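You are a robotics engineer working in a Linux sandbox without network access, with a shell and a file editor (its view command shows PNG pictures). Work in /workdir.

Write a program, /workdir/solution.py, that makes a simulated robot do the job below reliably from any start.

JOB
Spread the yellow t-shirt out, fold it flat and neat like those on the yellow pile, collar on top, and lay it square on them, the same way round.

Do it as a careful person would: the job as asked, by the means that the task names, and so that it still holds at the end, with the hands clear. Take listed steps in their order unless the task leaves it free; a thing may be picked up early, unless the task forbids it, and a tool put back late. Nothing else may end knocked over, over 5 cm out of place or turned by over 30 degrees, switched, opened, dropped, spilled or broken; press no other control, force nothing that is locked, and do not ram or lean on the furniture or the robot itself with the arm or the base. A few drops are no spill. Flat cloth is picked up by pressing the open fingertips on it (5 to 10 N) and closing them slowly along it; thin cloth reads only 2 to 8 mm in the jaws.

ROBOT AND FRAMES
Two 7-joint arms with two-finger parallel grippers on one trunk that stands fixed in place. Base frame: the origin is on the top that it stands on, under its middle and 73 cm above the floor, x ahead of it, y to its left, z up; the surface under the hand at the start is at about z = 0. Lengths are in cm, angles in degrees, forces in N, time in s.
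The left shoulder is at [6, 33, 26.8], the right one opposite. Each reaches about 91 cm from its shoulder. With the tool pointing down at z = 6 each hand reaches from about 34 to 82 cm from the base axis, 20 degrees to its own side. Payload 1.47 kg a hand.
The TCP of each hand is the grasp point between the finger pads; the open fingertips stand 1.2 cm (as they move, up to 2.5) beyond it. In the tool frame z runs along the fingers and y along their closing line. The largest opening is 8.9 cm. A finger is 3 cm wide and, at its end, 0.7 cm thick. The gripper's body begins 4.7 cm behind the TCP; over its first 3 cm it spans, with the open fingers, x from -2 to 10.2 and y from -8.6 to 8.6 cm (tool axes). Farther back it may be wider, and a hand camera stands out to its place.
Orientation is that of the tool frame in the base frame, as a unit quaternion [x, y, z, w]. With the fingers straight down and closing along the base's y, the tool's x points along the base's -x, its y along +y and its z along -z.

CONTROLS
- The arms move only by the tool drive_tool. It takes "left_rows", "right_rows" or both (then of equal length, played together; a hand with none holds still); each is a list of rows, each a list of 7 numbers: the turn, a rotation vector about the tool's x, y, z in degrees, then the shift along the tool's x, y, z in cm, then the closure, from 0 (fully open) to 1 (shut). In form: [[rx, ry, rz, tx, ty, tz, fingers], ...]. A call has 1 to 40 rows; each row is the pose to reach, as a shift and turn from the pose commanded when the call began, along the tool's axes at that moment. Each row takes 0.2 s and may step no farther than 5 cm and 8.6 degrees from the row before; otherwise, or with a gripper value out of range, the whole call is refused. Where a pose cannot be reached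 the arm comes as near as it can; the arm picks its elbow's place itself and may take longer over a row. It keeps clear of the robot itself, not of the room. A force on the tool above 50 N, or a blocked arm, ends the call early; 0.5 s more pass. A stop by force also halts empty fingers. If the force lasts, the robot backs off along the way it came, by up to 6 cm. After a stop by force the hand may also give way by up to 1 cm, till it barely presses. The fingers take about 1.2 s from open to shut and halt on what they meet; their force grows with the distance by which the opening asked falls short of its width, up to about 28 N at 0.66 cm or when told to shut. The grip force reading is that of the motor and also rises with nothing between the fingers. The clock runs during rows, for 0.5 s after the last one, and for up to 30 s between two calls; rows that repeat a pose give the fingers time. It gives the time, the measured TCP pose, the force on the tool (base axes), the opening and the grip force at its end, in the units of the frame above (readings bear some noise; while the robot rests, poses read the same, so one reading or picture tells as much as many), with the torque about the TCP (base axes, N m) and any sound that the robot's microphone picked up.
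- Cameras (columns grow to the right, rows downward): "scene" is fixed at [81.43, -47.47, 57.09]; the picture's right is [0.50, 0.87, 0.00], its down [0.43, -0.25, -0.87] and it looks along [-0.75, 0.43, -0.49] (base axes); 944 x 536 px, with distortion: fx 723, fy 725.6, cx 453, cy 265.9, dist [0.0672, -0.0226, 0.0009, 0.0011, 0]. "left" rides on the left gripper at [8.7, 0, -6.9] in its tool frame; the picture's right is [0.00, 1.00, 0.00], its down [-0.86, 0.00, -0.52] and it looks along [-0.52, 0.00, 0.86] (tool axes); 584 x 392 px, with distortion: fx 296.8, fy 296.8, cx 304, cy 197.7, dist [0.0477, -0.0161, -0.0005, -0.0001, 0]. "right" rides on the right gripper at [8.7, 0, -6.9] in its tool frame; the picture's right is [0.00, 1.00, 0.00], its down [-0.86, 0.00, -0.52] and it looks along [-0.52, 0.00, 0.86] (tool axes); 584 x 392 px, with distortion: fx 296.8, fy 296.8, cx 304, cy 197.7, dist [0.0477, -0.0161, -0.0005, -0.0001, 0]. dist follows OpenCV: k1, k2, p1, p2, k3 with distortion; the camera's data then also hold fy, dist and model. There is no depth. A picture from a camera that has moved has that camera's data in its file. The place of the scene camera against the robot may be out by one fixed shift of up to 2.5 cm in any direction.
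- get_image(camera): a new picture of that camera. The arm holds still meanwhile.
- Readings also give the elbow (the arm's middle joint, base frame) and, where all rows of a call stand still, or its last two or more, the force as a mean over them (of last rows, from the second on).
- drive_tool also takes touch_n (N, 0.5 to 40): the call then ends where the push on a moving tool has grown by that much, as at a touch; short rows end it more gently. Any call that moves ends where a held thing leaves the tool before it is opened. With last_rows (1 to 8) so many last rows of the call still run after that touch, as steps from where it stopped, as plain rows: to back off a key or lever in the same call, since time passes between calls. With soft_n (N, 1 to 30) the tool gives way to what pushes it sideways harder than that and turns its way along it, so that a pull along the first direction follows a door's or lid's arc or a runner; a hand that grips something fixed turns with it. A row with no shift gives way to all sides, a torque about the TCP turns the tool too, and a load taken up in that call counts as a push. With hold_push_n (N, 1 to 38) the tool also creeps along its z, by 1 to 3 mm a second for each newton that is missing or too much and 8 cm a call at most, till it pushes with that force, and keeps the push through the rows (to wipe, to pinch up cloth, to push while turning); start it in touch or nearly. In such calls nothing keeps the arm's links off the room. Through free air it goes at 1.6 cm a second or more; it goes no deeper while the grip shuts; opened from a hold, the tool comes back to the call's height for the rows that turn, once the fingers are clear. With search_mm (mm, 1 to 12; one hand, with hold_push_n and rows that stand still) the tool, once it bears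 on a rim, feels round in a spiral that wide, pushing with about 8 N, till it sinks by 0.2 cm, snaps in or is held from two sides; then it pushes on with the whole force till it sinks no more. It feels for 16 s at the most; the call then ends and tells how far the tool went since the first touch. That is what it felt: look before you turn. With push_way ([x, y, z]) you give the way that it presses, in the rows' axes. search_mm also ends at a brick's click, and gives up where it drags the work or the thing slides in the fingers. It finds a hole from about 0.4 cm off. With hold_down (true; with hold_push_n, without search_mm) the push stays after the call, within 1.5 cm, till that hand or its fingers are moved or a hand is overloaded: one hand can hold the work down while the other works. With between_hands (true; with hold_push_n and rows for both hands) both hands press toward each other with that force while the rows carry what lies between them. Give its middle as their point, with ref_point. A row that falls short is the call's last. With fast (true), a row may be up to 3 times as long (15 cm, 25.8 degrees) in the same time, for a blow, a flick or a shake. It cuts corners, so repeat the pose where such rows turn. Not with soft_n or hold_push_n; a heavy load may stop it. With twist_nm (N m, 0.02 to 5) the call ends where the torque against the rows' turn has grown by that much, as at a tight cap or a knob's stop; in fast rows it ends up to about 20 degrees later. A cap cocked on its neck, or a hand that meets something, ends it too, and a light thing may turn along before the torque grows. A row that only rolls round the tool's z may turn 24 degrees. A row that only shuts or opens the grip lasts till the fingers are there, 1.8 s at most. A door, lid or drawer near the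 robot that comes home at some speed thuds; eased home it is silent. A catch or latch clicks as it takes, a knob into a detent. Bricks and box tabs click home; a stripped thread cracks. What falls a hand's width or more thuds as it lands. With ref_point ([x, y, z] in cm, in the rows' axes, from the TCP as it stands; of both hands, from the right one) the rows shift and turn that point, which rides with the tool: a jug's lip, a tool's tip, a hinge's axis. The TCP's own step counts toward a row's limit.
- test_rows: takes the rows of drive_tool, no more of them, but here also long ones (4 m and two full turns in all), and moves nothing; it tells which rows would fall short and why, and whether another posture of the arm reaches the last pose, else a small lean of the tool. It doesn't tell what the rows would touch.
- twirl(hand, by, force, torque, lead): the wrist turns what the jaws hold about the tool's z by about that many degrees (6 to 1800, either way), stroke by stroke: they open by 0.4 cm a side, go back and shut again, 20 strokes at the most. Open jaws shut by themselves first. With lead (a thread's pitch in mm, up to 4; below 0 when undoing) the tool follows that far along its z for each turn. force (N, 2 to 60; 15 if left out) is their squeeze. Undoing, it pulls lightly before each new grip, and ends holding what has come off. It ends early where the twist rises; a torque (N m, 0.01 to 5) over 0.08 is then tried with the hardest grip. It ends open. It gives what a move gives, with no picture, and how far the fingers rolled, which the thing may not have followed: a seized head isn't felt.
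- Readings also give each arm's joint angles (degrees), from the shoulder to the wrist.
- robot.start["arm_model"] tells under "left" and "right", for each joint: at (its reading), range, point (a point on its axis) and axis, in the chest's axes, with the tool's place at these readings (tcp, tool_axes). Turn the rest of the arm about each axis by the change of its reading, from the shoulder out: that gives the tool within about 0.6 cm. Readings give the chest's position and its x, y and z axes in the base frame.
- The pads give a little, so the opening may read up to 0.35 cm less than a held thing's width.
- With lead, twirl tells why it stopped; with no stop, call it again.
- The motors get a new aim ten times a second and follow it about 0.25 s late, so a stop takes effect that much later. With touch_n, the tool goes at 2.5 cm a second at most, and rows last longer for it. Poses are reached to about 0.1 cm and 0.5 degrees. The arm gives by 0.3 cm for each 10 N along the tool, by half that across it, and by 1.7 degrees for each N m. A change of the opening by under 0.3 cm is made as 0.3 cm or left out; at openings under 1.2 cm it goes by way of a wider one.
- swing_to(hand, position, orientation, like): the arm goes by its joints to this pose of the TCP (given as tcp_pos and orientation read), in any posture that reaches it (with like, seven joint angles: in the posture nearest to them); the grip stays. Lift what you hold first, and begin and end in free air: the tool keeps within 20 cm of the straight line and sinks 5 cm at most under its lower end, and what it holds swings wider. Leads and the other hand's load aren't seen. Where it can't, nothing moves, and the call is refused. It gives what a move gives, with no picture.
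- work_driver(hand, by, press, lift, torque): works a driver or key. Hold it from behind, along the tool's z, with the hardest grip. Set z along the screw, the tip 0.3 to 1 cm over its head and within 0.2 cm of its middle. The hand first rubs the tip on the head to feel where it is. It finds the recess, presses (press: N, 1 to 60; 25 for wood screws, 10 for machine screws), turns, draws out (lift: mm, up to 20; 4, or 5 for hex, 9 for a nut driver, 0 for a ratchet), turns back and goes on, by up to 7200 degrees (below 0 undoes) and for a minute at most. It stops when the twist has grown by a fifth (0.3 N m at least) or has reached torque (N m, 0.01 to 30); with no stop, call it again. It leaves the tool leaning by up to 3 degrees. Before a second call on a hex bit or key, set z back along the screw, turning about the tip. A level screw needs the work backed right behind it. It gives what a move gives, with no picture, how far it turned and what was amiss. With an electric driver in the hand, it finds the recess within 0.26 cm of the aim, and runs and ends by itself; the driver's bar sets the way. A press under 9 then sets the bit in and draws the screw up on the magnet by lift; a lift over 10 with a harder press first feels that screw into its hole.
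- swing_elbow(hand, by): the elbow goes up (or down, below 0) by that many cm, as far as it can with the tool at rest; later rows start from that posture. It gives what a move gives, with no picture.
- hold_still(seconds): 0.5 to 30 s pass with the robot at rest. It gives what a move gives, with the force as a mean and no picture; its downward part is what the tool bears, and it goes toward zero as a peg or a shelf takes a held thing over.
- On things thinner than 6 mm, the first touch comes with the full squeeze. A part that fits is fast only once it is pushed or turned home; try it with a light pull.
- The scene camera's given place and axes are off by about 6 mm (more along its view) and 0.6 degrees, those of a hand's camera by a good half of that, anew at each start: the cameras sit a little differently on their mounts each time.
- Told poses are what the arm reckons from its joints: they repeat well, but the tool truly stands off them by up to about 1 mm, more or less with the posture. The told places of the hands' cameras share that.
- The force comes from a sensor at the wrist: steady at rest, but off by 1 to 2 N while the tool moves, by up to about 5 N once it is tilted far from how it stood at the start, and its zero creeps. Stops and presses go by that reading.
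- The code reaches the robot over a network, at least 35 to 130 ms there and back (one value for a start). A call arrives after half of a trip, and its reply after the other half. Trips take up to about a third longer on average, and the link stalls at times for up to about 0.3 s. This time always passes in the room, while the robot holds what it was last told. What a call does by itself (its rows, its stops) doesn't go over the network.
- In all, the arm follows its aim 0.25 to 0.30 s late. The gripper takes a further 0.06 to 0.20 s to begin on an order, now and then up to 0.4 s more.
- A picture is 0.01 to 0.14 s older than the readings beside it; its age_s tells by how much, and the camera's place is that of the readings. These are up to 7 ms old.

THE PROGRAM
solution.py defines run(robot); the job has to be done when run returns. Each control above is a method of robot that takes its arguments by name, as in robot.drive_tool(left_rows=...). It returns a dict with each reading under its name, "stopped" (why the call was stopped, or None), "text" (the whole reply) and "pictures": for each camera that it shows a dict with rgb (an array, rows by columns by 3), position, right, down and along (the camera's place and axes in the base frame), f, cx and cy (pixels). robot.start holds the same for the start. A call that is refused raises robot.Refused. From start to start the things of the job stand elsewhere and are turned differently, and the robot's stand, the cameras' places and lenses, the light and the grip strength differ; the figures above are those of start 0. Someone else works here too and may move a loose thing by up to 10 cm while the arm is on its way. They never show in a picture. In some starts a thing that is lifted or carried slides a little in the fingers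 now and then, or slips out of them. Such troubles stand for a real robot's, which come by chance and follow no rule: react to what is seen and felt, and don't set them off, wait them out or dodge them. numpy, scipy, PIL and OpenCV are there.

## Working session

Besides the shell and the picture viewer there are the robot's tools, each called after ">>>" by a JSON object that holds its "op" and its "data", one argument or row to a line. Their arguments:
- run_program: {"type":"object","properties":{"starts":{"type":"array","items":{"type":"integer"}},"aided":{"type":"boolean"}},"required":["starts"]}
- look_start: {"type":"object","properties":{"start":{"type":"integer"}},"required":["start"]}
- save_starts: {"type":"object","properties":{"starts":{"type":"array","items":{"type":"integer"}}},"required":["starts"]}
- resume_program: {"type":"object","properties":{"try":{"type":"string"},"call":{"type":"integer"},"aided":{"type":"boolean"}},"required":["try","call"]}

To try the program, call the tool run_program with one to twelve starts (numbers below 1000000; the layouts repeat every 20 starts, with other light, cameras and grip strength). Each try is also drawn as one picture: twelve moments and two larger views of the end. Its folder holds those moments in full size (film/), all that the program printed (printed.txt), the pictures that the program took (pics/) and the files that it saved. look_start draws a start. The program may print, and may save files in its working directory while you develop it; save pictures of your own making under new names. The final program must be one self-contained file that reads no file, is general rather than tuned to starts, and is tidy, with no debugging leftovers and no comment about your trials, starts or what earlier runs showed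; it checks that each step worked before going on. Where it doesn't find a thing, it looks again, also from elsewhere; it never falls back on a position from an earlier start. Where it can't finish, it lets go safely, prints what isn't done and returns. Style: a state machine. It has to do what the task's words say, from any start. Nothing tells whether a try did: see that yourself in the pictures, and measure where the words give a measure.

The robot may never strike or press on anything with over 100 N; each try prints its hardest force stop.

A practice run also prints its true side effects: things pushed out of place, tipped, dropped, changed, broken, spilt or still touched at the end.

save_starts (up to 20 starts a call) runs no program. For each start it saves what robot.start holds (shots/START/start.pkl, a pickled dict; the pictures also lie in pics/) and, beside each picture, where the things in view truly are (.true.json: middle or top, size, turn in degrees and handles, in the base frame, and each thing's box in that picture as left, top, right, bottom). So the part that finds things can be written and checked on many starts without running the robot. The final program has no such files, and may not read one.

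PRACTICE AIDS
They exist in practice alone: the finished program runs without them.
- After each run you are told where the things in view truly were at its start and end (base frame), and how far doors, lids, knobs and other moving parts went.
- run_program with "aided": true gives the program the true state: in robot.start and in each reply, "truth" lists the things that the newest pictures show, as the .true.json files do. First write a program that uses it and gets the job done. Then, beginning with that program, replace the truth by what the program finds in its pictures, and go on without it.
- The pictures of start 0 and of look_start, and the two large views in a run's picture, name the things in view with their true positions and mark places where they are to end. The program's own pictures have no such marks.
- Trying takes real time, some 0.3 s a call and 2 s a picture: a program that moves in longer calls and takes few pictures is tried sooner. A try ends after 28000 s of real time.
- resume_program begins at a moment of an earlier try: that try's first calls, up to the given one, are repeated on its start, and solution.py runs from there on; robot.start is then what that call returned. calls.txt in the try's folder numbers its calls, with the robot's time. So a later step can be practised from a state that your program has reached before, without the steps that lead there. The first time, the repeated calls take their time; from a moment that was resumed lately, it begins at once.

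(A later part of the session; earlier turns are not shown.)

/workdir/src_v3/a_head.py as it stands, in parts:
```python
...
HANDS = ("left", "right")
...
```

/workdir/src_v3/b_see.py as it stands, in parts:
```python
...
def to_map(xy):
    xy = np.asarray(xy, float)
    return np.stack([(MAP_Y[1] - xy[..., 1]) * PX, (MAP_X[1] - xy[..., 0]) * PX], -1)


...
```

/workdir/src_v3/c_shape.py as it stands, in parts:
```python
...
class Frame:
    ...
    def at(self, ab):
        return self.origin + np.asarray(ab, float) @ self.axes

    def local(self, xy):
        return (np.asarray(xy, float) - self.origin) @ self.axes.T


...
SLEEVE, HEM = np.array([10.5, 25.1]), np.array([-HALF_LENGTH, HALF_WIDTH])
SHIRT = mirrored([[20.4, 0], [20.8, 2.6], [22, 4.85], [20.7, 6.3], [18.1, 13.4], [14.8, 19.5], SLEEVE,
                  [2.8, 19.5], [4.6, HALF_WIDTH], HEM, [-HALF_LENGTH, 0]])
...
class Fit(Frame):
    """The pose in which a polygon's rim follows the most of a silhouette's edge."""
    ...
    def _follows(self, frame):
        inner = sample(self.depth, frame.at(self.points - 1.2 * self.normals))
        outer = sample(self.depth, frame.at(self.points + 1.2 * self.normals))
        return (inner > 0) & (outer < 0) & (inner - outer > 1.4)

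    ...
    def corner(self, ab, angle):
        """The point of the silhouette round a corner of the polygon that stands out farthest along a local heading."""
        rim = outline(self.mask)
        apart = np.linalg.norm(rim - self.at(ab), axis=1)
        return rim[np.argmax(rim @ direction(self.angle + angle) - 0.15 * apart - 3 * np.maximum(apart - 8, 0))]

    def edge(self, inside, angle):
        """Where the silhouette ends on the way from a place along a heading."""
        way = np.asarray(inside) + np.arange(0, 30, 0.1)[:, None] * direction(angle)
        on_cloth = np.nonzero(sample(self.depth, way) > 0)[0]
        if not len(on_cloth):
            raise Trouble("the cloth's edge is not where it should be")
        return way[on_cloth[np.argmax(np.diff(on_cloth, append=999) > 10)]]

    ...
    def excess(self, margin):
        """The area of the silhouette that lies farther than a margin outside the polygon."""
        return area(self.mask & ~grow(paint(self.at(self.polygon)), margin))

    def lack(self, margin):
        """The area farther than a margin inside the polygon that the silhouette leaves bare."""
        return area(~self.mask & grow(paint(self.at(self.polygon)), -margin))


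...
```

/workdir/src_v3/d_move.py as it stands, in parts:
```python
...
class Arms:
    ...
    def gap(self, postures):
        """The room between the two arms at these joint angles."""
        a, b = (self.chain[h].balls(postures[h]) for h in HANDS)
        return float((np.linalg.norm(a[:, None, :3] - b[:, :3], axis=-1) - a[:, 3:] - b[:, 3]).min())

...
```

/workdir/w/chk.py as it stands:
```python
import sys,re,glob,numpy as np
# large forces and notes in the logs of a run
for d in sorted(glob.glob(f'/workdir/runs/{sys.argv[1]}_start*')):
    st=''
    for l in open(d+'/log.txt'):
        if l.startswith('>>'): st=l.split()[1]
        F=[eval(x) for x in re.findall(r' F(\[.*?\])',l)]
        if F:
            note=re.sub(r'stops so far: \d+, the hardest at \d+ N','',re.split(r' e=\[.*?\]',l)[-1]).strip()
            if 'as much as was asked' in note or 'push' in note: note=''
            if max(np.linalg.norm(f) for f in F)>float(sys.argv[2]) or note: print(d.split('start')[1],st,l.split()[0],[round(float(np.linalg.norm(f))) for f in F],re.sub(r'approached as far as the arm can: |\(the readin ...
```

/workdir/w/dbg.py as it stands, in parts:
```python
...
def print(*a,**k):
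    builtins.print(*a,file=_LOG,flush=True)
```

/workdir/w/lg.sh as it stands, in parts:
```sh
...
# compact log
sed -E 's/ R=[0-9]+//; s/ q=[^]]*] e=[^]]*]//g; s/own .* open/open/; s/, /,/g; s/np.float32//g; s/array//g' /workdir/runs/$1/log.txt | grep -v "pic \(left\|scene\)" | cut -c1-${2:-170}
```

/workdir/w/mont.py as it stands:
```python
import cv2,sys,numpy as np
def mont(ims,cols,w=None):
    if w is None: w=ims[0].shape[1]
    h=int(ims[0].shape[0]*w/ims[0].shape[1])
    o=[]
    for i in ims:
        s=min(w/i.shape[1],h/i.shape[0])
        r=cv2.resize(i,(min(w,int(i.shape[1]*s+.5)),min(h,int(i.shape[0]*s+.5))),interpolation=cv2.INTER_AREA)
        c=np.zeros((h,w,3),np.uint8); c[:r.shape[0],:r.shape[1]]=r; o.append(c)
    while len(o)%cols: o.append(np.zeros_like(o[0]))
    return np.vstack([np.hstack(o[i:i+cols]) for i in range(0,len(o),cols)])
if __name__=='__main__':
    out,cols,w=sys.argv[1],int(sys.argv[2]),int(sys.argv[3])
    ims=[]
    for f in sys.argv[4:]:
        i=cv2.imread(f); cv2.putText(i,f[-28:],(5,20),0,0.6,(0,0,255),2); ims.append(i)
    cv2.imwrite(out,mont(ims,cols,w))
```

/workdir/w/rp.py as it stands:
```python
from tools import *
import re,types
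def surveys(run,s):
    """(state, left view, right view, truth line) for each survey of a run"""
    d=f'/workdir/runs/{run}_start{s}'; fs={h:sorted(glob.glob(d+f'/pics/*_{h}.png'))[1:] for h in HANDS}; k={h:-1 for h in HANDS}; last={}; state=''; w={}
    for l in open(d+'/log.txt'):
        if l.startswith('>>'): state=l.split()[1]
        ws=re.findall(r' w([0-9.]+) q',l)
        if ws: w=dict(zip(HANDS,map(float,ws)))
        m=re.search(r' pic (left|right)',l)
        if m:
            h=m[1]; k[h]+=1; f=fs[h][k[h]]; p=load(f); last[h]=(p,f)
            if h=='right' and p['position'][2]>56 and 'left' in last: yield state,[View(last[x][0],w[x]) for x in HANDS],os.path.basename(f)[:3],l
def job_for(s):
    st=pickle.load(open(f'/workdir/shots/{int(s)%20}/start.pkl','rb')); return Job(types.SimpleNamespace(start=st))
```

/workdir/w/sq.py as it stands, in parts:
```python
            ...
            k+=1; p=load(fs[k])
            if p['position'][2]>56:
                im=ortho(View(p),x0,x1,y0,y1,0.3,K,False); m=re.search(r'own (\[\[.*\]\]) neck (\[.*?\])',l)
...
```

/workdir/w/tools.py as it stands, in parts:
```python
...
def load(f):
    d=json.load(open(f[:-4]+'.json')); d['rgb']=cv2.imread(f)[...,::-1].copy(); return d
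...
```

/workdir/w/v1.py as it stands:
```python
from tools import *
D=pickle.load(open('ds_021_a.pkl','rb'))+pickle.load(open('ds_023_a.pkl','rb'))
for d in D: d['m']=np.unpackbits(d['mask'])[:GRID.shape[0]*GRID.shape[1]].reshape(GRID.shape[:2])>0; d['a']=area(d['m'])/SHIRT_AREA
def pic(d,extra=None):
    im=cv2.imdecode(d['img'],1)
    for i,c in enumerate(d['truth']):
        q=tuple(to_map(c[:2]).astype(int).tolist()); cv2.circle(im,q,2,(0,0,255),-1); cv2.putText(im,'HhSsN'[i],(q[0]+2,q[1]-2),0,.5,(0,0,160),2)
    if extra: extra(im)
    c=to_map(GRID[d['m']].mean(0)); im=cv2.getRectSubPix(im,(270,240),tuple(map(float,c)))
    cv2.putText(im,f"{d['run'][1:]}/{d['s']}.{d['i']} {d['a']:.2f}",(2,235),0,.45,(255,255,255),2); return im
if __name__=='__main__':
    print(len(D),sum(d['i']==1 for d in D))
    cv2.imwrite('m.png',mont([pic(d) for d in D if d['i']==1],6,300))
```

View /workdir/w/m.png

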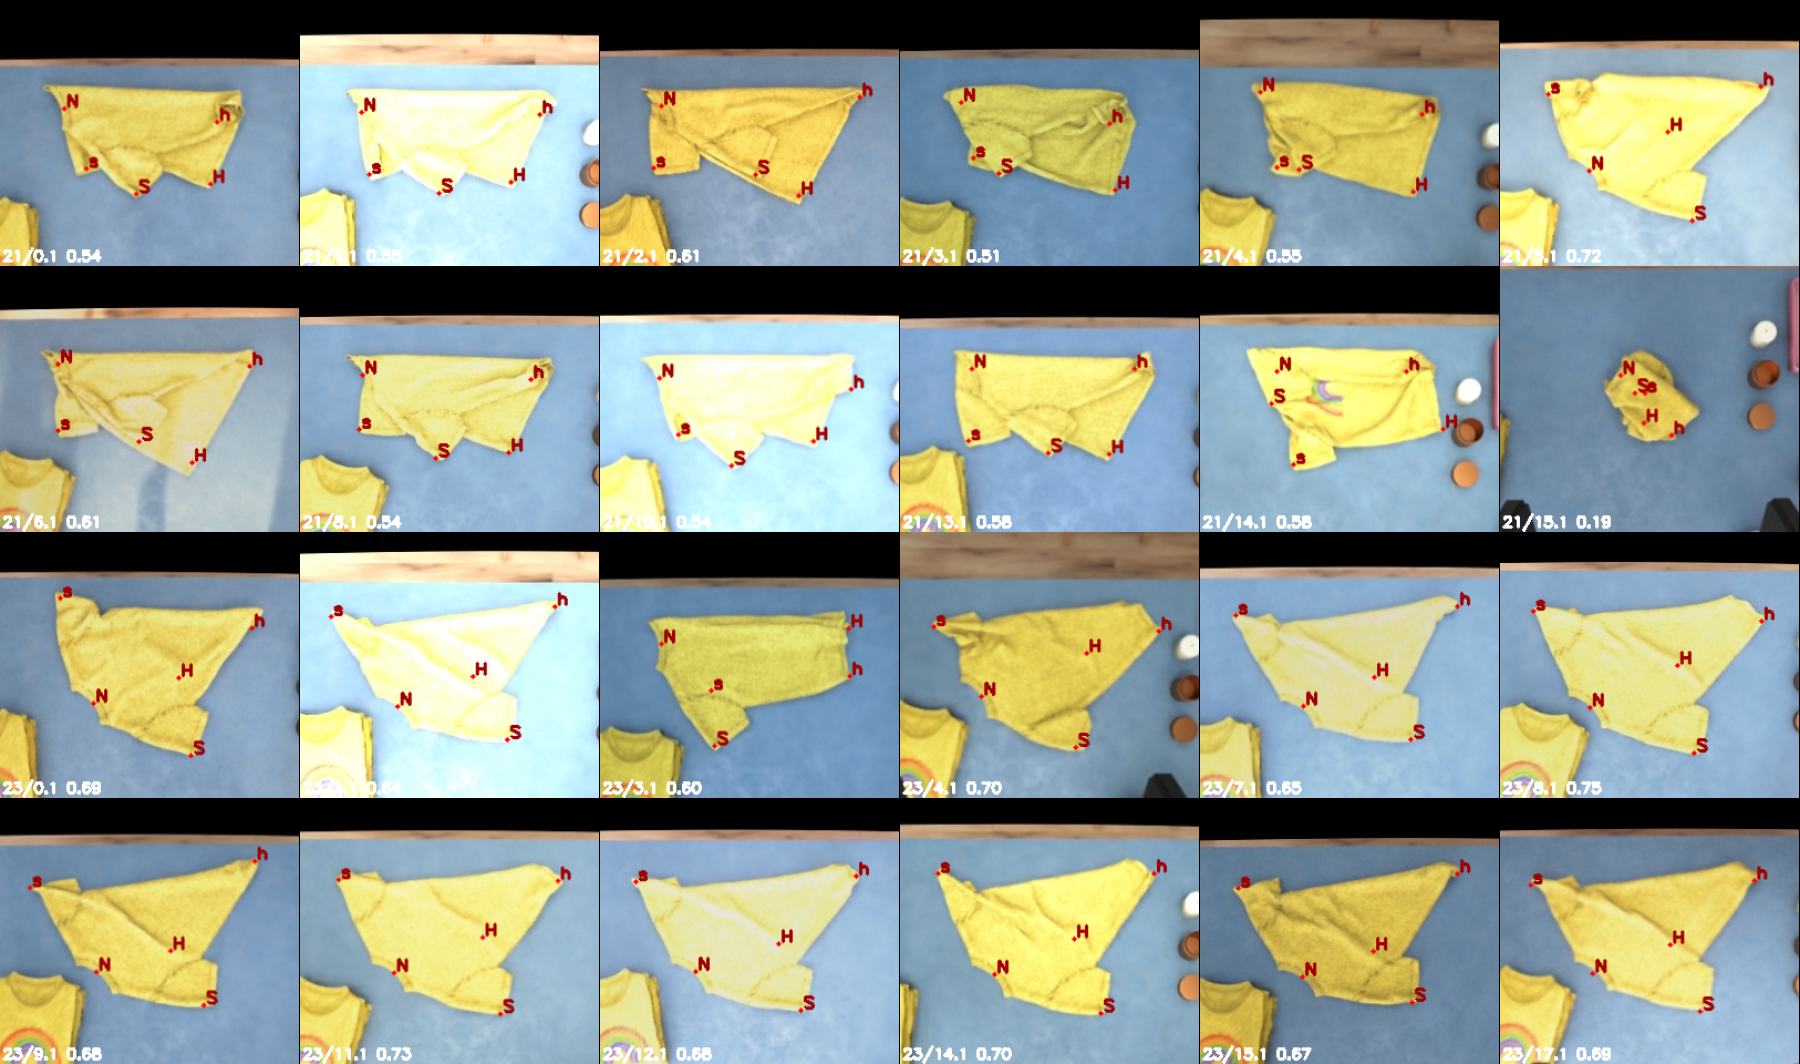

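```bash
cd /workdir/w; cat > v2.py <<'EOF'
from v1 import *
import time
out=[]
for d in D:
    if d['a']<0.4: continue
    F=Fit(d['m'],SHIRT); fol=F._follows(F); rec=dict(key=f"{d['run'][1:]}/{d['s']}.{d['i']}",a=d['a'],share=F.share,o=F.origin,ang=F.angle,sides=[])
    T=d['truth'][:,:2]
    for side in (1,-1):
        flip=np.array([1,side]); sl=F.corner(SLEEVE*flip,82*side); hm=F.corner(HEM*flip,135*side)
        fl=(np.linalg.norm(sl-F.at(SLEEVE*flip))/5,np.linalg.norm(hm-F.at(HEM*flip))/3.5)
        err=min((max(np.linalg.norm(sl-T[i]),np.linalg.norm(hm-T[j])),n) for i,j,n in ((3,0,'side'),(2,1,'side'),(0,3,'rev'),(1,2,'rev'),(0,1,'hem'),(1,0,'hem')))
        m=F.points[:,1]*side>0
        rec['sides'].append((fl,fol[m].mean(),err))
    out.append(rec)
pickle.dump(out,open('v2.pkl','wb'))
for r in sorted(out,key=lambda r:r['a']):
    if r['a']>0.9: continue
    s=min(r['sides'],key=lambda s:max(s[0]))
    print(r['key'],'%.2f sh %.2f'%(r['a'],r['share']),'fl %.1f %.1f half %.2f err %.0f %s'%(*s[0],s[1],*s[2]))
EOF
time python3 v2.py | paste - - | column -t -s$'\t'
```

```text
bash: column: command not found

real	2m35.692s
user	1m58.037s
sys	0m0.925s
```

```bash
cd /workdir/w; cat > v3.py <<'EOF'
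import pickle
out=pickle.load(open('v2.pkl','rb'))
for r in sorted(out,key=lambda r:-min(r['sides'],key=lambda s:max(s[0]))[1]):
    if r['a']>0.86: continue
    s=min(r['sides'],key=lambda s:max(s[0]))
    print(r['key'],'%.2f sh%.2f'%(r['a'],r['share']),'f%.1f,%.1f h%.2f e%.0f %s'%(*s[0],s[1],*s[2]))
EOF
python3 v3.py | paste - - -
```

```text
23/8.1 0.75 sh0.60 f0.2,0.3 h0.86 e1 side	23/3.1 0.60 sh0.46 f0.1,0.9 h0.80 e1 side	23/4.2 0.77 sh0.45 f0.1,0.4 h0.79 e2 side
23/4.3 0.78 sh0.46 f0.1,0.4 h0.79 e2 side	23/15.2 0.82 sh0.48 f0.3,0.1 h0.79 e1 side	23/15.8 0.75 sh0.41 f0.3,0.5 h0.79 e1 side
23/9.1 0.68 sh0.59 f0.3,0.4 h0.78 e2 side	23/14.4 0.83 sh0.47 f0.2,0.1 h0.78 e1 side	21/2.1 0.61 sh0.46 f0.1,0.3 h0.77 e2 side
21/4.4 0.63 sh0.46 f0.2,0.1 h0.77 e1 side	21/5.1 0.72 sh0.53 f0.1,0.2 h0.77 e2 side	23/1.1 0.64 sh0.54 f0.2,0.6 h0.76 e2 side
23/4.1 0.70 sh0.47 f0.3,0.8 h0.76 e1 side	23/12.1 0.68 sh0.53 f0.2,0.7 h0.76 e1 side	23/12.11 0.80 sh0.49 f0.1,0.1 h0.76 e1 side
23/15.1 0.67 sh0.56 f0.1,0.6 h0.76 e1 side	21/1.13 0.64 sh0.51 f0.2,0.4 h0.74 e1 side	21/3.6 0.66 sh0.49 f0.2,0.7 h0.74 e1 side
21/15.2 0.70 sh0.48 f0.2,0.7 h0.74 e1 side	23/11.1 0.73 sh0.58 f0.3,0.4 h0.74 e1 side	21/14.5 0.67 sh0.59 f0.1,1.5 h0.72 e2 side
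23/12.5 0.50 sh0.41 f0.3,0.4 h0.72 e1 side	23/12.9 0.65 sh0.51 f0.0,0.5 h0.72 e1 side	23/17.1 0.69 sh0.51 f0.2,0.6 h0.72 e2 side
23/1.13 0.80 sh0.48 f0.2,0.1 h0.70 e2 side	21/13.1 0.58 sh0.38 f0.3,0.6 h0.68 e1 side	21/3.4 0.60 sh0.47 f0.2,1.7 h0.66 e1 side
21/13.2 0.58 sh0.37 f0.3,0.5 h0.66 e1 side	21/14.6 0.77 sh0.56 f0.1,1.2 h0.66 e1 side	23/3.2 0.81 sh0.53 f0.2,0.4 h0.64 e1 side
23/15.7 0.77 sh0.43 f1.0,0.1 h0.64 e3 side	21/13.3 0.64 sh0.48 f0.1,0.9 h0.63 e1 side	21/5.3 0.85 sh0.45 f0.2,1.0 h0.62 e2 side
21/10.2 0.83 sh0.52 f0.1,1.3 h0.61 e5 side	23/8.11 0.69 sh0.53 f0.2,0.6 h0.61 e2 side	21/14.1 0.58 sh0.30 f1.5,0.2 h0.60 e14 rev
21/15.10 0.54 sh0.33 f1.8,0.4 h0.60 e16 rev	23/7.4 0.85 sh0.61 f0.1,0.6 h0.60 e2 side	21/1.1 0.55 sh0.32 f0.2,0.5 h0.59 e1 side
21/15.11 0.57 sh0.38 f0.1,0.4 h0.59 e1 side	23/15.5 0.52 sh0.39 f0.7,0.5 h0.59 e2 side	23/7.1 0.65 sh0.45 f0.2,0.9 h0.57 e1 side
21/6.1 0.61 sh0.40 f0.8,0.2 h0.56 e3 side	21/8.2 0.84 sh0.51 f0.1,1.0 h0.55 e2 side	21/14.4 0.58 sh0.39 f0.4,0.7 h0.55 e0 side
23/0.1 0.69 sh0.45 f0.2,1.6 h0.55 e4 side	21/0.2 0.84 sh0.49 f0.4,1.9 h0.54 e3 side	23/8.9 0.62 sh0.32 f0.3,1.3 h0.54 e3 rev
21/14.3 0.58 sh0.38 f0.5,0.7 h0.53 e1 side	23/12.8 0.70 sh0.37 f0.2,3.4 h0.53 e7 side	21/4.1 0.55 sh0.29 f1.1,0.3 h0.52 e2 side
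21/8.1 0.54 sh0.28 f1.8,0.1 h0.52 e23 side	21/14.7 0.70 sh0.43 f0.1,4.0 h0.52 e10 side	23/17.6 0.82 sh0.43 f1.5,0.2 h0.52 e2 side
21/4.2 0.41 sh0.30 f0.1,0.9 h0.51 e5 rev	21/5.2 0.76 sh0.33 f0.6,1.4 h0.51 e2 side	23/9.2 0.79 sh0.39 f1.5,0.3 h0.51 e9 side
23/14.1 0.70 sh0.44 f0.2,1.3 h0.51 e1 side	23/4.4 0.78 sh0.47 f0.3,1.8 h0.49 e2 side	23/15.13 0.72 sh0.40 f1.9,0.1 h0.49 e10 side
21/0.1 0.54 sh0.24 f1.8,0.9 h0.48 e21 rev	21/3.1 0.51 sh0.26 f1.4,0.3 h0.48 e2 side	23/12.3 0.68 sh0.40 f2.1,0.2 h0.48 e2 hem
23/1.3 0.75 sh0.35 f1.5,0.2 h0.47 e9 side	23/7.2 0.73 sh0.36 f0.2,2.5 h0.47 e1 hem	23/12.2 0.77 sh0.31 f1.5,0.3 h0.47 e4 side
21/3.5 0.71 sh0.48 f1.0,1.8 h0.46 e3 side	23/8.8 0.45 sh0.30 f1.3,0.3 h0.46 e4 side	23/14.2 0.74 sh0.39 f0.4,2.7 h0.46 e1 hem
21/6.2 0.79 sh0.40 f0.2,1.0 h0.45 e5 rev	23/8.12 0.80 sh0.45 f1.6,0.2 h0.44 e1 side	23/8.13 0.80 sh0.45 f1.6,0.2 h0.44 e1 side
23/17.2 0.80 sh0.45 f1.6,0.7 h0.44 e2 side	21/4.3 0.51 sh0.34 f2.2,2.2 h0.43 e4 side	23/12.6 0.44 sh0.32 f1.9,0.3 h0.43 e2 hem
23/15.12 0.50 sh0.31 f1.9,0.9 h0.43 e13 side	23/7.3 0.70 sh0.45 f0.4,1.5 h0.41 e5 side	23/15.14 0.82 sh0.43 f1.5,0.0 h0.41 e2 side
23/0.4 0.56 sh0.29 f1.7,1.3 h0.40 e3 side	23/8.10 0.65 sh0.37 f2.1,2.3 h0.39 e30 hem	23/17.3 0.70 sh0.44 f1.5,0.4 h0.39 e1 side
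21/10.1 0.54 sh0.22 f1.2,2.2 h0.37 e11 side	23/17.4 0.46 sh0.32 f2.0,0.8 h0.37 e3 hem	23/1.4 0.68 sh0.42 f2.1,0.9 h0.36 e30 hem
21/14.2 0.58 sh0.29 f0.2,2.4 h0.34 e15 side	23/0.3 0.72 sh0.41 f1.5,0.8 h0.33 e7 side	23/1.5 0.74 sh0.40 f1.6,2.4 h0.33 e3 side
21/3.3 0.45 sh0.26 f1.6,3.0 h0.30 e4 hem	21/3.2 0.45 sh0.25 f1.6,3.0 h0.29 e3 hem	23/1.12 0.54 sh0.33 f2.1,3.5 h0.29 e5 hem
23/17.5 0.57 sh0.32 f1.6,3.4 h0.28 e5 hem	23/12.7 0.75 sh0.35 f1.3,2.5 h0.26 e0 side	23/12.10 0.77 sh0.38 f1.1,0.3 h0.26 e0 rev
23/1.2 0.75 sh0.36 f1.7,0.8 h0.23 e9 side	23/0.2 0.72 sh0.33 f1.9,1.8 h0.14 e9 side	23/12.4 0.49 sh0.30 f2.0,1.7 h0.14 e33 side
```

```bash
cd /workdir/w; cat > v4.py <<'EOF'
from v1 import *
ims=[]
for d in D:
    if d['a']<0.93 or d['run']!='023': continue
    F=Fit(d['m'],SHIRT); 
    b=lambda a,s:abs(F.local(F.edge(F.at([a,0]),F.angle+90*s))[1])
    try:
        print(f"{d['s']}.{d['i']} {d['a']:.2f} up{int(d['up'])} sh{F.share:.2f} lack",[round(F.lack(m),1) for m in (1,1.5,2)],'exc',[round(F.excess(m),1) for m in (1,2)],'near',np.array([b(a,1) for a in (-20,-17,-12,-5,0)]),'far',np.array([b(a,-1) for a in (-20,-17,-12,-5,0)]))
    except Trouble: pass
    if not d['up']: ims.append(pic(d,lambda im:cv2.polylines(im,[to_map(F.at(SHIRT)).astype(np.int32)],True,(0,0,255),1)))
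cv2.imwrite('m.png',mont(ims,6,320))
EOF
python3 v4.py
```

```text
0.6 1.01 up0 sh0.89 lack [0.5, 0.0, 0.0] exc [2.1, 0.0] near [16.1 16.2 16.1 15.7 16. ] far [16.3 16.2 16.3 16.2 16.1]
1.15 0.99 up0 sh0.91 lack [0.9, 0.0, 0.0] exc [0.9, 0.0] near [16.  15.9 15.9 15.3 15.8] far [16.1 16.1 16.1 15.7 15.9]
3.4 0.95 up0 sh0.76 lack [28.9, 14.2, 5.5] exc [0.0, 0.0] near [15.6 16.  15.7 16.3 16.7] far [12.9 14.3 15.4 15.8 16.1]
3.5 0.96 up0 sh0.87 lack [7.2, 2.7, 0.6] exc [0.0, 0.0] near [15.5 15.3 15.4 16.  16.5] far [13.6 14.5 15.5 15.9 16. ]
4.5 0.97 up0 sh0.89 lack [12.1, 6.4, 3.1] exc [0.0, 0.0] near [16.3 16.1 16.3 16.1 15.8] far [15.6 15.8 16.  16.3 16.5]
7.5 0.97 up1 sh0.87 lack [5.4, 0.6, 0.0] exc [0.0, 0.0] near [15.4 15.6 15.9 16.  16.2] far [14.4 14.7 15.2 15.9 16.1]
7.6 0.98 up0 sh0.93 lack [0.0, 0.0, 0.0] exc [0.0, 0.0] near [15.5 15.8 15.7 16.1 16.4] far [15.2 15.2 15.4 15.9 16.1]
8.2 0.95 up0 sh0.79 lack [32.6, 16.7, 7.6] exc [0.0, 0.0] near [16.3 16.1 15.8 16.  15.9] far [ 0.7 14.9 15.  15.1 15.6]
8.3 0.96 up0 sh0.82 lack [23.1, 9.7, 2.8] exc [0.0, 0.0] near [16.3 16.1 15.9 16.1 16. ] far [ 5.5 15.  14.8 15.2 15.9]
8.14 0.99 up0 sh0.94 lack [0.1, 0.0, 0.0] exc [0.0, 0.0] near [16.  15.6 15.3 15.8 15.9] far [15.9 16.  16.  16.4 16.4]
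9.3 0.95 up1 sh0.79 lack [12.1, 4.2, 0.0] exc [0.0, 0.0] near [15.8 15.9 15.4 15.6 15.8] far [15.7 15.8 15.6 15.8 16. ]
9.4 0.99 up0 sh0.80 lack [9.0, 2.4, 0.0] exc [0.7, 0.0] near [16.3 16.2 16.2 16.2 16.2] far [16.  16.1 16.1 15.9 16.1]
11.2 0.95 up0 sh0.73 lack [46.4, 27.6, 14.5] exc [0.0, 0.0] near [16.  16.  15.9 16.  16.2] far [ 5.2 12.6 13.6 14.8 15.7]
11.3 0.96 up0 sh0.74 lack [37.4, 20.0, 8.1] exc [0.0, 0.0] near [15.3 15.5 15.8 15.9 16.3] far [ 8.7 13.4 14.1 15.  15.9]
11.4 0.96 up0 sh0.69 lack [28.4, 11.1, 3.6] exc [1.7, 0.0] near [15.8 15.8 15.9 15.7 16. ] far [12.6 13.5 14.5 15.  15.8]
12.12 0.96 up0 sh0.81 lack [13.3, 1.1, 0.0] exc [0.0, 0.0] near [16.2 16.2 15.7 16.  16.2] far [14.3 14.8 15.3 15.5 15.8]
14.5 0.97 up1 sh0.81 lack [12.5, 3.1, 0.0] exc [0.4, 0.0] near [15.7 15.9 15.7 16.1 16.4] far [15.2 15.6 15.9 16.1 16.5]
14.6 0.99 up0 sh0.79 lack [8.6, 0.5, 0.0] exc [5.6, 0.0] near [16.4 16.4 16.1 16.1 16.3] far [16.  16.  16.1 16.1 16.4]
15.3 0.97 up0 sh0.66 lack [36.2, 18.9, 7.4] exc [6.4, 0.0] near [16.  16.4 16.1 15.9 16.1] far [13.9 14.6 15.5 16.  16.3]
15.9 0.99 up0 sh0.83 lack [10.6, 5.5, 2.8] exc [2.9, 0.0] near [16.5 16.2 15.9 15.7 16.2] far [12.1 14.9 16.2 16.1 16.4]
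15.10 1.01 up0 sh0.80 lack [9.8, 5.7, 3.0] exc [8.9, 0.0] near [16.3 16.  15.9 16.1 16.2] far [12.5 14.6 16.1 16.6 16.8]
17.8 0.99 up0 sh0.84 lack [3.2, 0.2, 0.0] exc [2.6, 0.0] near [15.9 15.8 15.8 15.9 16. ] far [15.1 15.7 16.5 16.1 16. ]
```

View /workdir/w/m.png

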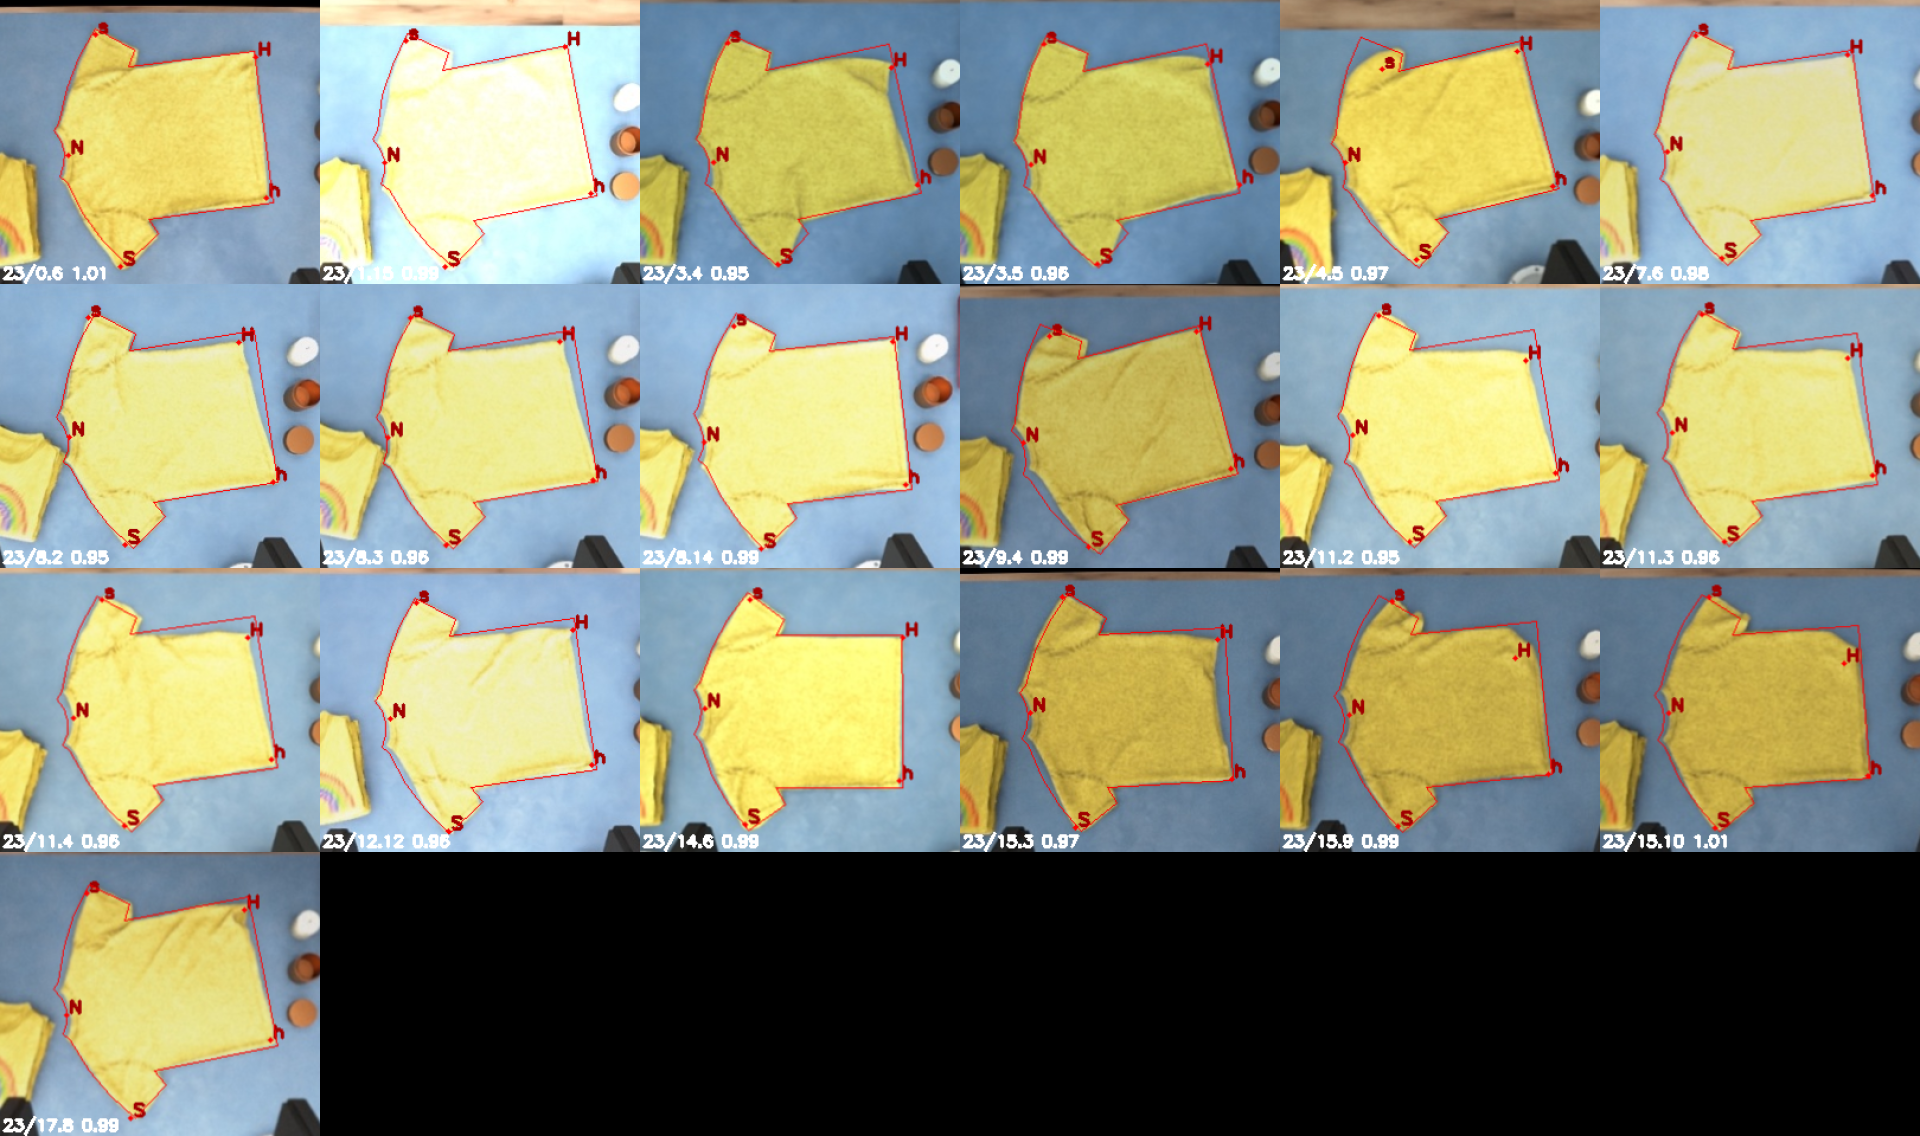

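```bash
cd /workdir; for s in 0 1 3 4 7 8 9 11 14 17; do echo "-- $s"; awk '/>> fold_in_half/{f=1} />> inspect_packet/{if(f){exit}} f' runs/023_start$s/log.txt | tail -5 | head -4 | sed -E 's/ q=\[[^]]*\]//g; s/ e=\[[^]]*\]//g; s/ R=[0-9]+//; s/stops so.*//' ; done; python3 - <<'EOF'
import json,glob
for s in (0,1,4,14,15):
    f=glob.glob(f'/workdir/shots/{s}/pics/*scene.true.json')[0]
    d=json.load(open(f)); d=d if isinstance(d,list) else d.get('things',d)
    print(s,[(x['name'],x.get('middle') or x.get('top'),x.get('size')) for x in d if 't-shirt' not in x['name'] or 'folded' in x['name']])
EOF
```

```text
-- 0
  #164 drive1 t=412.5 |l [22.82, 4.3, 2.82] F[1.1, 0.5, 8.6] w0.35 |r [20.28, -8.98, 2.82] F[2.9, 0.3, 9.2] w0.43
  #165 drive21 t=417.3 |l [59.25, -0.52, 3.56] F[-0.1, -2.2, 0.9] w0.32 |r [57.59, -14.85, 3.52] F[0.7, 1.4, 2.6] w0.41
  #166 drive1 t=418.6 |l [59.27, -0.5, 3.85] F[0.6, -0.5, 0.4] w3.04 |r [57.55, -14.87, 3.75] F[0.3, 0.1, 0.0] w2.96
  #167 drive9 t=421.0 |l [63.65, -1.26, 6.35] F[-0.1, -0.3, -0.2] w3.04 |r [61.66, -15.49, 6.31] F[-0.1, 0.2, -1.0] w2.99
-- 1
  #165 drive1 t=415.5 |l [22.25, 3.28, 2.77] F[1.8, -0.6, 13.5] w0.48 |r [20.33, -9.91, 2.85] F[1.4, 0.1, 7.7] w0.36
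  #166 drive21 t=420.3 |l [57.53, -0.24, 3.46] F[-1.2, -1.7, 5.3] w0.43 |r [56.04, -15.01, 3.72] F[-0.4, 0.9, 3.5] w0.36
  #167 drive1 t=421.6 |l [57.47, -0.16, 3.48] F[-0.3, 0.2, 1.1] w2.93 |r [55.93, -15.02, 3.88] F[-1.0, -0.7, 0.5] w2.95
  #168 drive9 t=424.0 |l [61.77, -0.83, 6.3] F[-0.1, -0.1, 0.0] w2.95 |r [60.13, -15.52, 6.39] F[-0.5, -0.5, 0.4] w2.95
-- 3
  #140 drive1 t=334.3 |l [22.38, 3.47, 2.76] F[1.0, 0.6, 6.9] w0.48 |r [21.01, -9.97, 2.85] F[2.1, 0.0, 8.9] w0.48
  #141 drive21 t=339.2 |l [58.76, -0.9, 3.77] F[0.0, -0.8, 1.5] w0.44 |r [57.36, -15.26, 3.61] F[0.6, 1.1, 4.7] w0.4
  #142 drive1 t=340.6 |l [58.76, -0.86, 4.08] F[0.1, 0.3, 0.0] w3.04 |r [57.2, -15.33, 3.72] F[0.7, 0.1, 0.6] w3.0
  #143 drive9 t=343.1 |l [63.16, -1.61, 6.31] F[0.2, 0.0, 0.0] w3.04 |r [61.47, -15.83, 6.39] F[0.6, 0.0, 0.2] w3.0
-- 4
  #134 drive1 t=315.3 |l [18.37, 1.69, 2.79] F[0.6, 1.1, 9.3] w0.36 |r [20.56, -11.83, 2.8] F[0.7, 0.8, 7.5] w0.64 
  #135 drive21 t=320.3 |l [56.37, 1.87, 3.96] F[-0.1, -0.7, 1.3] w0.36 |r [56.33, -12.27, 3.79] F[0.5, 1.3, 2.1] w0.48 
  #136 drive1 t=321.6 |l [56.36, 1.88, 4.17] F[-0.4, 0.4, -0.1] w3.04 |r [56.29, -12.31, 4.02] F[-0.2, 0.3, 0.4] w2.96 
  #137 drive9 t=324.1 |l [60.57, 1.96, 6.4] F[-0.4, 0.6, -0.3] w3.04 |r [60.57, -12.35, 6.41] F[-0.1, 0.1, 0.1] w2.96 
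-- 7
  #150 drive1 t=397.9 |l [21.01, 4.97, 2.78] F[-0.9, 0.1, 8.5] w0.44 |r [20.78, -8.61, 2.9] F[1.9, -0.3, 9.8] w0.44
  #151 drive21 t=402.7 |l [58.6, -0.13, 3.81] F[-0.2, -1.0, 0.3] w0.32 |r [56.87, -14.59, 3.43] F[-0.2, -0.2, 2.6] w0.4
  #152 drive1 t=404.1 |l [58.61, -0.17, 4.03] F[0.0, -0.4, -0.6] w3.0 |r [56.77, -14.55, 3.64] F[-0.5, -0.5, 0.2] w3.0
  #153 drive9 t=406.5 |l [63.02, -0.85, 6.42] F[-0.2, -0.7, -0.2] w3.0 |r [61.01, -15.32, 6.33] F[-0.4, 0.0, -0.7] w3.0
-- 8
  #103 drive1 t=247.7 |l [27.59, -0.78, 2.89] F[1.9, -0.3, 9.7] w0.59 |r [23.81, -13.76, 2.83] F[2.0, 0.0, 9.6] w0.4
  #104 drive21 t=252.6 |l [61.01, -6.65, 3.97] F[-0.7, 0.4, 4.5] w0.49 |r [58.89, -21.29, 3.68] F[0.7, -0.3, 2.6] w0.36
  #105 drive1 t=253.9 |l [60.94, -6.6, 3.96] F[0.2, 0.0, 0.5] w3.01 |r [58.82, -21.32, 3.88] F[0.3, 0.0, 0.2] w3.04
  #106 drive9 t=256.3 |l [65.51, -7.8, 6.36] F[0.1, -0.3, 0.3] w3.01 |r [62.96, -22.11, 6.32] F[0.1, 0.0, -0.4] w3.04
-- 9
  #121 drive1 t=303.7 |l [23.29, 4.1, 2.82] F[1.0, -0.2, 9.0] w0.56 |r [21.49, -9.21, 2.8] F[1.5, -0.5, 8.3] w0.41
  #122 drive21 t=308.6 |l [57.85, -0.74, 3.77] F[-0.5, -0.9, 2.0] w0.41 |r [55.96, -15.13, 3.71] F[0.6, 0.7, 1.8] w0.36
  #123 drive1 t=309.9 |l [57.85, -0.72, 3.99] F[0.1, 0.2, 0.3] w3.0 |r [55.89, -15.19, 3.95] F[0.1, -0.3, 0.1] w2.95
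  #124 drive9 t=312.4 |l [62.22, -1.49, 6.46] F[0.6, -0.1, -0.3] w3.0 |r [60.08, -15.83, 6.38] F[0.0, -0.2, -0.3] w2.95
-- 11
  #118 drive1 t=284.2 |l [24.17, 4.58, 2.79] F[1.1, 1.2, 7.6] w0.71 |r [21.05, -8.68, 2.83] F[0.6, -1.2, 9.3] w0.68
  #119 drive21 t=289.1 |l [57.98, -0.59, 3.94] F[-0.6, -0.3, 2.3] w0.53 |r [56.0, -14.79, 3.8] F[-0.1, 0.2, 2.0] w0.43
  #120 drive1 t=290.4 |l [58.01, -0.62, 4.22] F[-0.1, 0.2, -0.6] w3.01 |r [55.95, -14.77, 4.0] F[-0.8, 0.8, -0.7] w3.04
  #121 drive9 t=293.0 |l [62.26, -1.31, 6.36] F[0.2, 0.1, -0.3] w3.01 |r [60.13, -15.45, 6.36] F[-0.5, -0.2, 0.0] w3.04
-- 14
  #156 drive1 t=388.6 |l [21.48, 4.67, 2.84] F[1.5, 0.7, 9.4] w0.28 |r [20.78, -8.78, 2.81] F[1.4, 0.0, 9.7] w0.43
  #157 drive21 t=393.5 |l [58.55, 0.17, 3.78] F[-1.4, -2.2, 3.4] w0.28 |r [56.96, -14.34, 3.6] F[-0.3, 0.4, 4.6] w0.36
  #158 drive1 t=394.9 |l [58.43, 0.21, 3.85] F[-0.1, -0.6, -1.0] w2.95 |r [56.79, -14.34, 3.73] F[-1.0, -0.7, 0.5] w2.95
  #159 drive9 t=397.3 |l [62.91, -0.51, 6.41] F[0.2, -0.1, -0.2] w2.95 |r [61.08, -14.93, 6.37] F[-0.8, -0.6, 0.0] w2.95
-- 17
  #189 drive1 t=487.8 |l [24.34, 3.69, 2.88] F[1.9, -0.8, 8.9] w0.63 |r [20.51, -9.31, 2.79] F[0.5, 0.2, 10.5] w0.48
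  #190 drive21 t=492.6 |l [58.94, -2.59, 3.81] F[-0.6, -2.0, 5.2] w0.63 |r [56.47, -17.15, 3.83] F[-0.4, 0.9, 3.1] w0.44
  #191 drive1 t=494.0 |l [58.82, -2.46, 3.79] F[0.8, -1.0, 1.3] w3.03 |r [56.4, -17.13, 4.03] F[-0.8, -0.7, 0.2] w3.03
  #192 drive9 t=496.6 |l [63.42, -3.62, 6.48] F[1.0, -0.5, 0.6] w3.03 |r [60.55, -18.03, 6.4] F[-0.8, 0.0, 0.8] w3.03
0 [('candle tin lid', None, [5.9, 5.9, 1.4]), ('gift candle tin', None, [5.8, 5.8, 4.5]), ('gift candle', None, [4.7, 4.7, 3.6]), ('leaf cloth', None, None), ('folded yellow t-shirt', None, [18.9, 22.9, 2.1]), ('folded yellow t-shirt', None, [18.9, 22.9, 2.1]), ('pink gift tray', None, [24.5, 20.0, 3.0])]
1 [('gift candle tin', None, [5.8, 5.8, 4.5]), ('gift candle', None, [4.7, 4.7, 3.6]), ('candle tin lid', None, [5.9, 5.9, 1.4]), ('pink gift tray', None, [24.5, 20.0, 3.0]), ('leaf cloth', None, None), ('folded yellow t-shirt', None, [18.9, 22.9, 2.1]), ('folded yellow t-shirt', None, [18.9, 22.9, 2.1])]
4 [('gift candle', None, [4.7, 4.7, 3.6]), ('gift candle tin', None, [5.8, 5.8, 4.5]), ('candle tin lid', None, [5.9, 5.9, 1.4]), ('pink gift tray', None, [24.5, 20.0, 3.0]), ('folded yellow t-shirt', None, [18.9, 22.9, 2.1]), ('folded yellow t-shirt', None, [18.9, 22.9, 2.1]), ('leaf cloth', None, None)]
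14 [('folded yellow t-shirt', None, [18.9, 22.9, 2.1]), ('candle tin lid', None, [5.9, 5.9, 1.4]), ('folded yellow t-shirt', None, [18.9, 22.9, 2.1]), ('gift candle tin', None, [5.8, 5.8, 4.5]), ('gift candle', None, [4.7, 4.7, 3.6])]
15 [('candle tin lid', None, [5.9, 5.9, 1.4]), ('gift candle tin', None, [5.8, 5.8, 4.5]), ('gift candle', None, [4.7, 4.7, 3.6]), ('leaf cloth', None, None), ('folded yellow t-shirt', None, [18.9, 22.9, 2.1]), ('folded yellow t-shirt', None, [18.9, 22.9, 2.1])]
```

```bash
cd /workdir; python3 w/chk.py 023 25 | cut -c1-200; cd w; cat > v5.py <<'EOF'
from rp import *
for s in (0,1,3,4,7,8,9,11,12,14,15,17):
    J=job_for(s); H=J.hands; st=''; best=None; out=[]
    for l in open(f'/workdir/runs/023_start{s}/log.txt'):
        if l.startswith('>>'):
            if best and best[0]<6: out.append(f'{st}#{best[1]}:{best[0]:.1f}')
            st=l.split()[1]; best=None
        q=re.findall(r' q=(\[.*?\])',l)
        if len(q)==2:
            g=H.gap({h:np.array(eval(x),float) for h,x in zip(HANDS,q)})
            if best is None or g<best[0]: best=(g,l.split()[0][1:])
            if 'other arm' in l: out.append(f'MEET{l.split()[0]}:{g:.1f}')
    print(s,*out)
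EOF
python3 v5.py
```

```text
1 take_edge #55 [1, 1] left hand out of reach, row 6 (row 6: the arm would meet the other arm; short by 4.6 cm and 2.0 degrees)
1 take_edge #57 [0, 1] left hand out of reach, row 1 (row 1: the arm would meet the other arm; short by 4.8 cm and 2.0 degrees)
1 take_edge #60 [0, 1] left hand out of reach, row 2 (row 2: the arm would meet the other arm; short by 4.5 cm and 2.0 degrees)
1 take_edge #67 [0, 2] left hand out of reach, row 7 (row 7: the arm would meet the other arm; short by 7.4 cm and 3.0 degrees)
1 stack #180 [7, 49] 
1 stack #181 [10, 49] 
1 stack #182 [3, 2] stopped in row 2 (right hand): the force on the tool passed its limit at 56 N 
12 take_edge #70 [0, 0] left hand out of reach, row 7 (row 7: the arm would meet the other arm; short by 8.5 cm and 4.0 degrees)
14 take_edge #56 [0, 2] right hand out of reach, row 4 (row 4: the arm would meet the other arm; short by 1.0 cm and 1.0 degrees)
14 take_edge #58 [1, 1] right hand out of reach, row 1 (row 1: the arm would meet the other arm; short by 3.5 cm and 3.0 degrees)
17 take_edge #55 [1, 0] left hand out of reach, row 6 (row 6: the arm would meet the other arm; short by 1.2 cm and 1.0 degrees)
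17 take_edge #56 [0, 0] left hand out of reach, row 1 (row 1: the arm would meet the other arm; short by 3.5 cm and 1.0 degrees)
4 take_edge #61 [3, 2] stopped in row 3 (left hand): the force on the tool passed its limit at 50 N 
4 pat #170 [1, 0] left hand out of reach, row 8 (row 8: the arm would meet the robot's body; short by 4.3 cm and 7.0 degrees)
8 stack #115 [0, 0] left hand out of reach, row 2 (row 2: the arm is stretched; short by 2.2 cm and 5.0 degrees)
8 take_edge #228 [3, 1] stopped in row 3 (left hand): the force on the tool passed its limit at 50 N 
0 fold_in_half#164:3.6 stack#179:2.9
1 MEET#55:4.4 MEET#57:5.0 MEET#60:5.9 take_edge#55:4.4 recover#61:5.9 MEET#67:6.4 take_edge#71:4.7 fold_in_half#159:3.7 stack#177:3.7 recover#183:4.4 inspect_spread#184:5.0 lay_out#228:4.9
3 fold_in_half#143:3.3 stack#154:2.6
4 lay_out#47:5.5 take_edge#58:5.1 recover#62:5.3 inspect_spread#63:4.4 take_edge#72:6.0 fold_in_half#130:3.8 stack#143:3.0
7 take_edge#56:3.0 lay_out#64:4.2 fold_in_half#149:3.9 stack#165:2.7
8 fold_in_half#99:3.7 lay_out#166:5.3
9 fold_in_half#117:3.4 stack#136:2.4
11 fold_in_half#118:3.3 stack#140:3.5
12 MEET#70:5.0 take_edge#74:3.8 lay_out#131:5.3 take_edge#152:4.1 lay_out#194:5.1 take_edge#218:4.8
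14 MEET#56:3.1 MEET#58:2.9 take_edge#57:2.9 lay_out#64:5.5 fold_in_half#156:3.4 stack#170:3.1
15 lay_out#51:5.6 take_edge#59:4.2 lay_out#137:5.4 take_edge#172:5.9 lay_out#251:5.0
17 MEET#55:6.0 MEET#56:5.7 take_edge#59:4.2 fold_in_half#188:3.6 stack#205:3.5
```

```bash
cd /workdir; for s in 0 9; do echo "-- $s"; awk '/>> pat/{f=1} f' runs/023_start$s/log.txt | grep -E 'touch|asked|push' | sed -E 's/ q=\[[^]]*\]//g; s/ e=\[[^]]*\]//g; s/ R=[0-9]+//; s/\|r.*w[0-9.]+//; s/stops so.*//' | cut -c1-150; done; tail -30 runs/023_start0/printed.txt | cut -c1-600; python3 - <<'EOF'
import json,glob
f=sorted(glob.glob('/workdir/runs/023_start0/pics/*'))[-8:]; print(f)
EOF
ls runs/023_start0
```

```text
-- 0
-- 9
['/workdir/runs/023_start0/pics/270_right.json', '/workdir/runs/023_start0/pics/270_right.png', '/workdir/runs/023_start0/pics/274_scene.json', '/workdir/runs/023_start0/pics/274_scene.png', '/workdir/runs/023_start0/pics/277_left.json', '/workdir/runs/023_start0/pics/277_left.png', '/workdir/runs/023_start0/pics/278_right.json', '/workdir/runs/023_start0/pics/278_right.png']
calls.txt
film
film.png
log.txt
pics
printed.txt
solution.py
```

```bash
cd /workdir/w; cat > v6.py <<'EOF'
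from tools import *
ims=[]
for s in (0,3,7,9,14,17):
    fs=[f for f in sorted(glob.glob(f'/workdir/runs/023_start{s}/pics/*_right.png')) if load(f)['position'][2]<30]
    for f in fs[-2:]:
        im=cv2.imread(f)[40:260,90:520]; cv2.putText(im,str(s),(5,20),0,.7,(0,0,255),2); ims.append(im)
cv2.imwrite('m.png',mont(ims,4,450))
EOF
python3 v6.py
```

```text
(no output)
```

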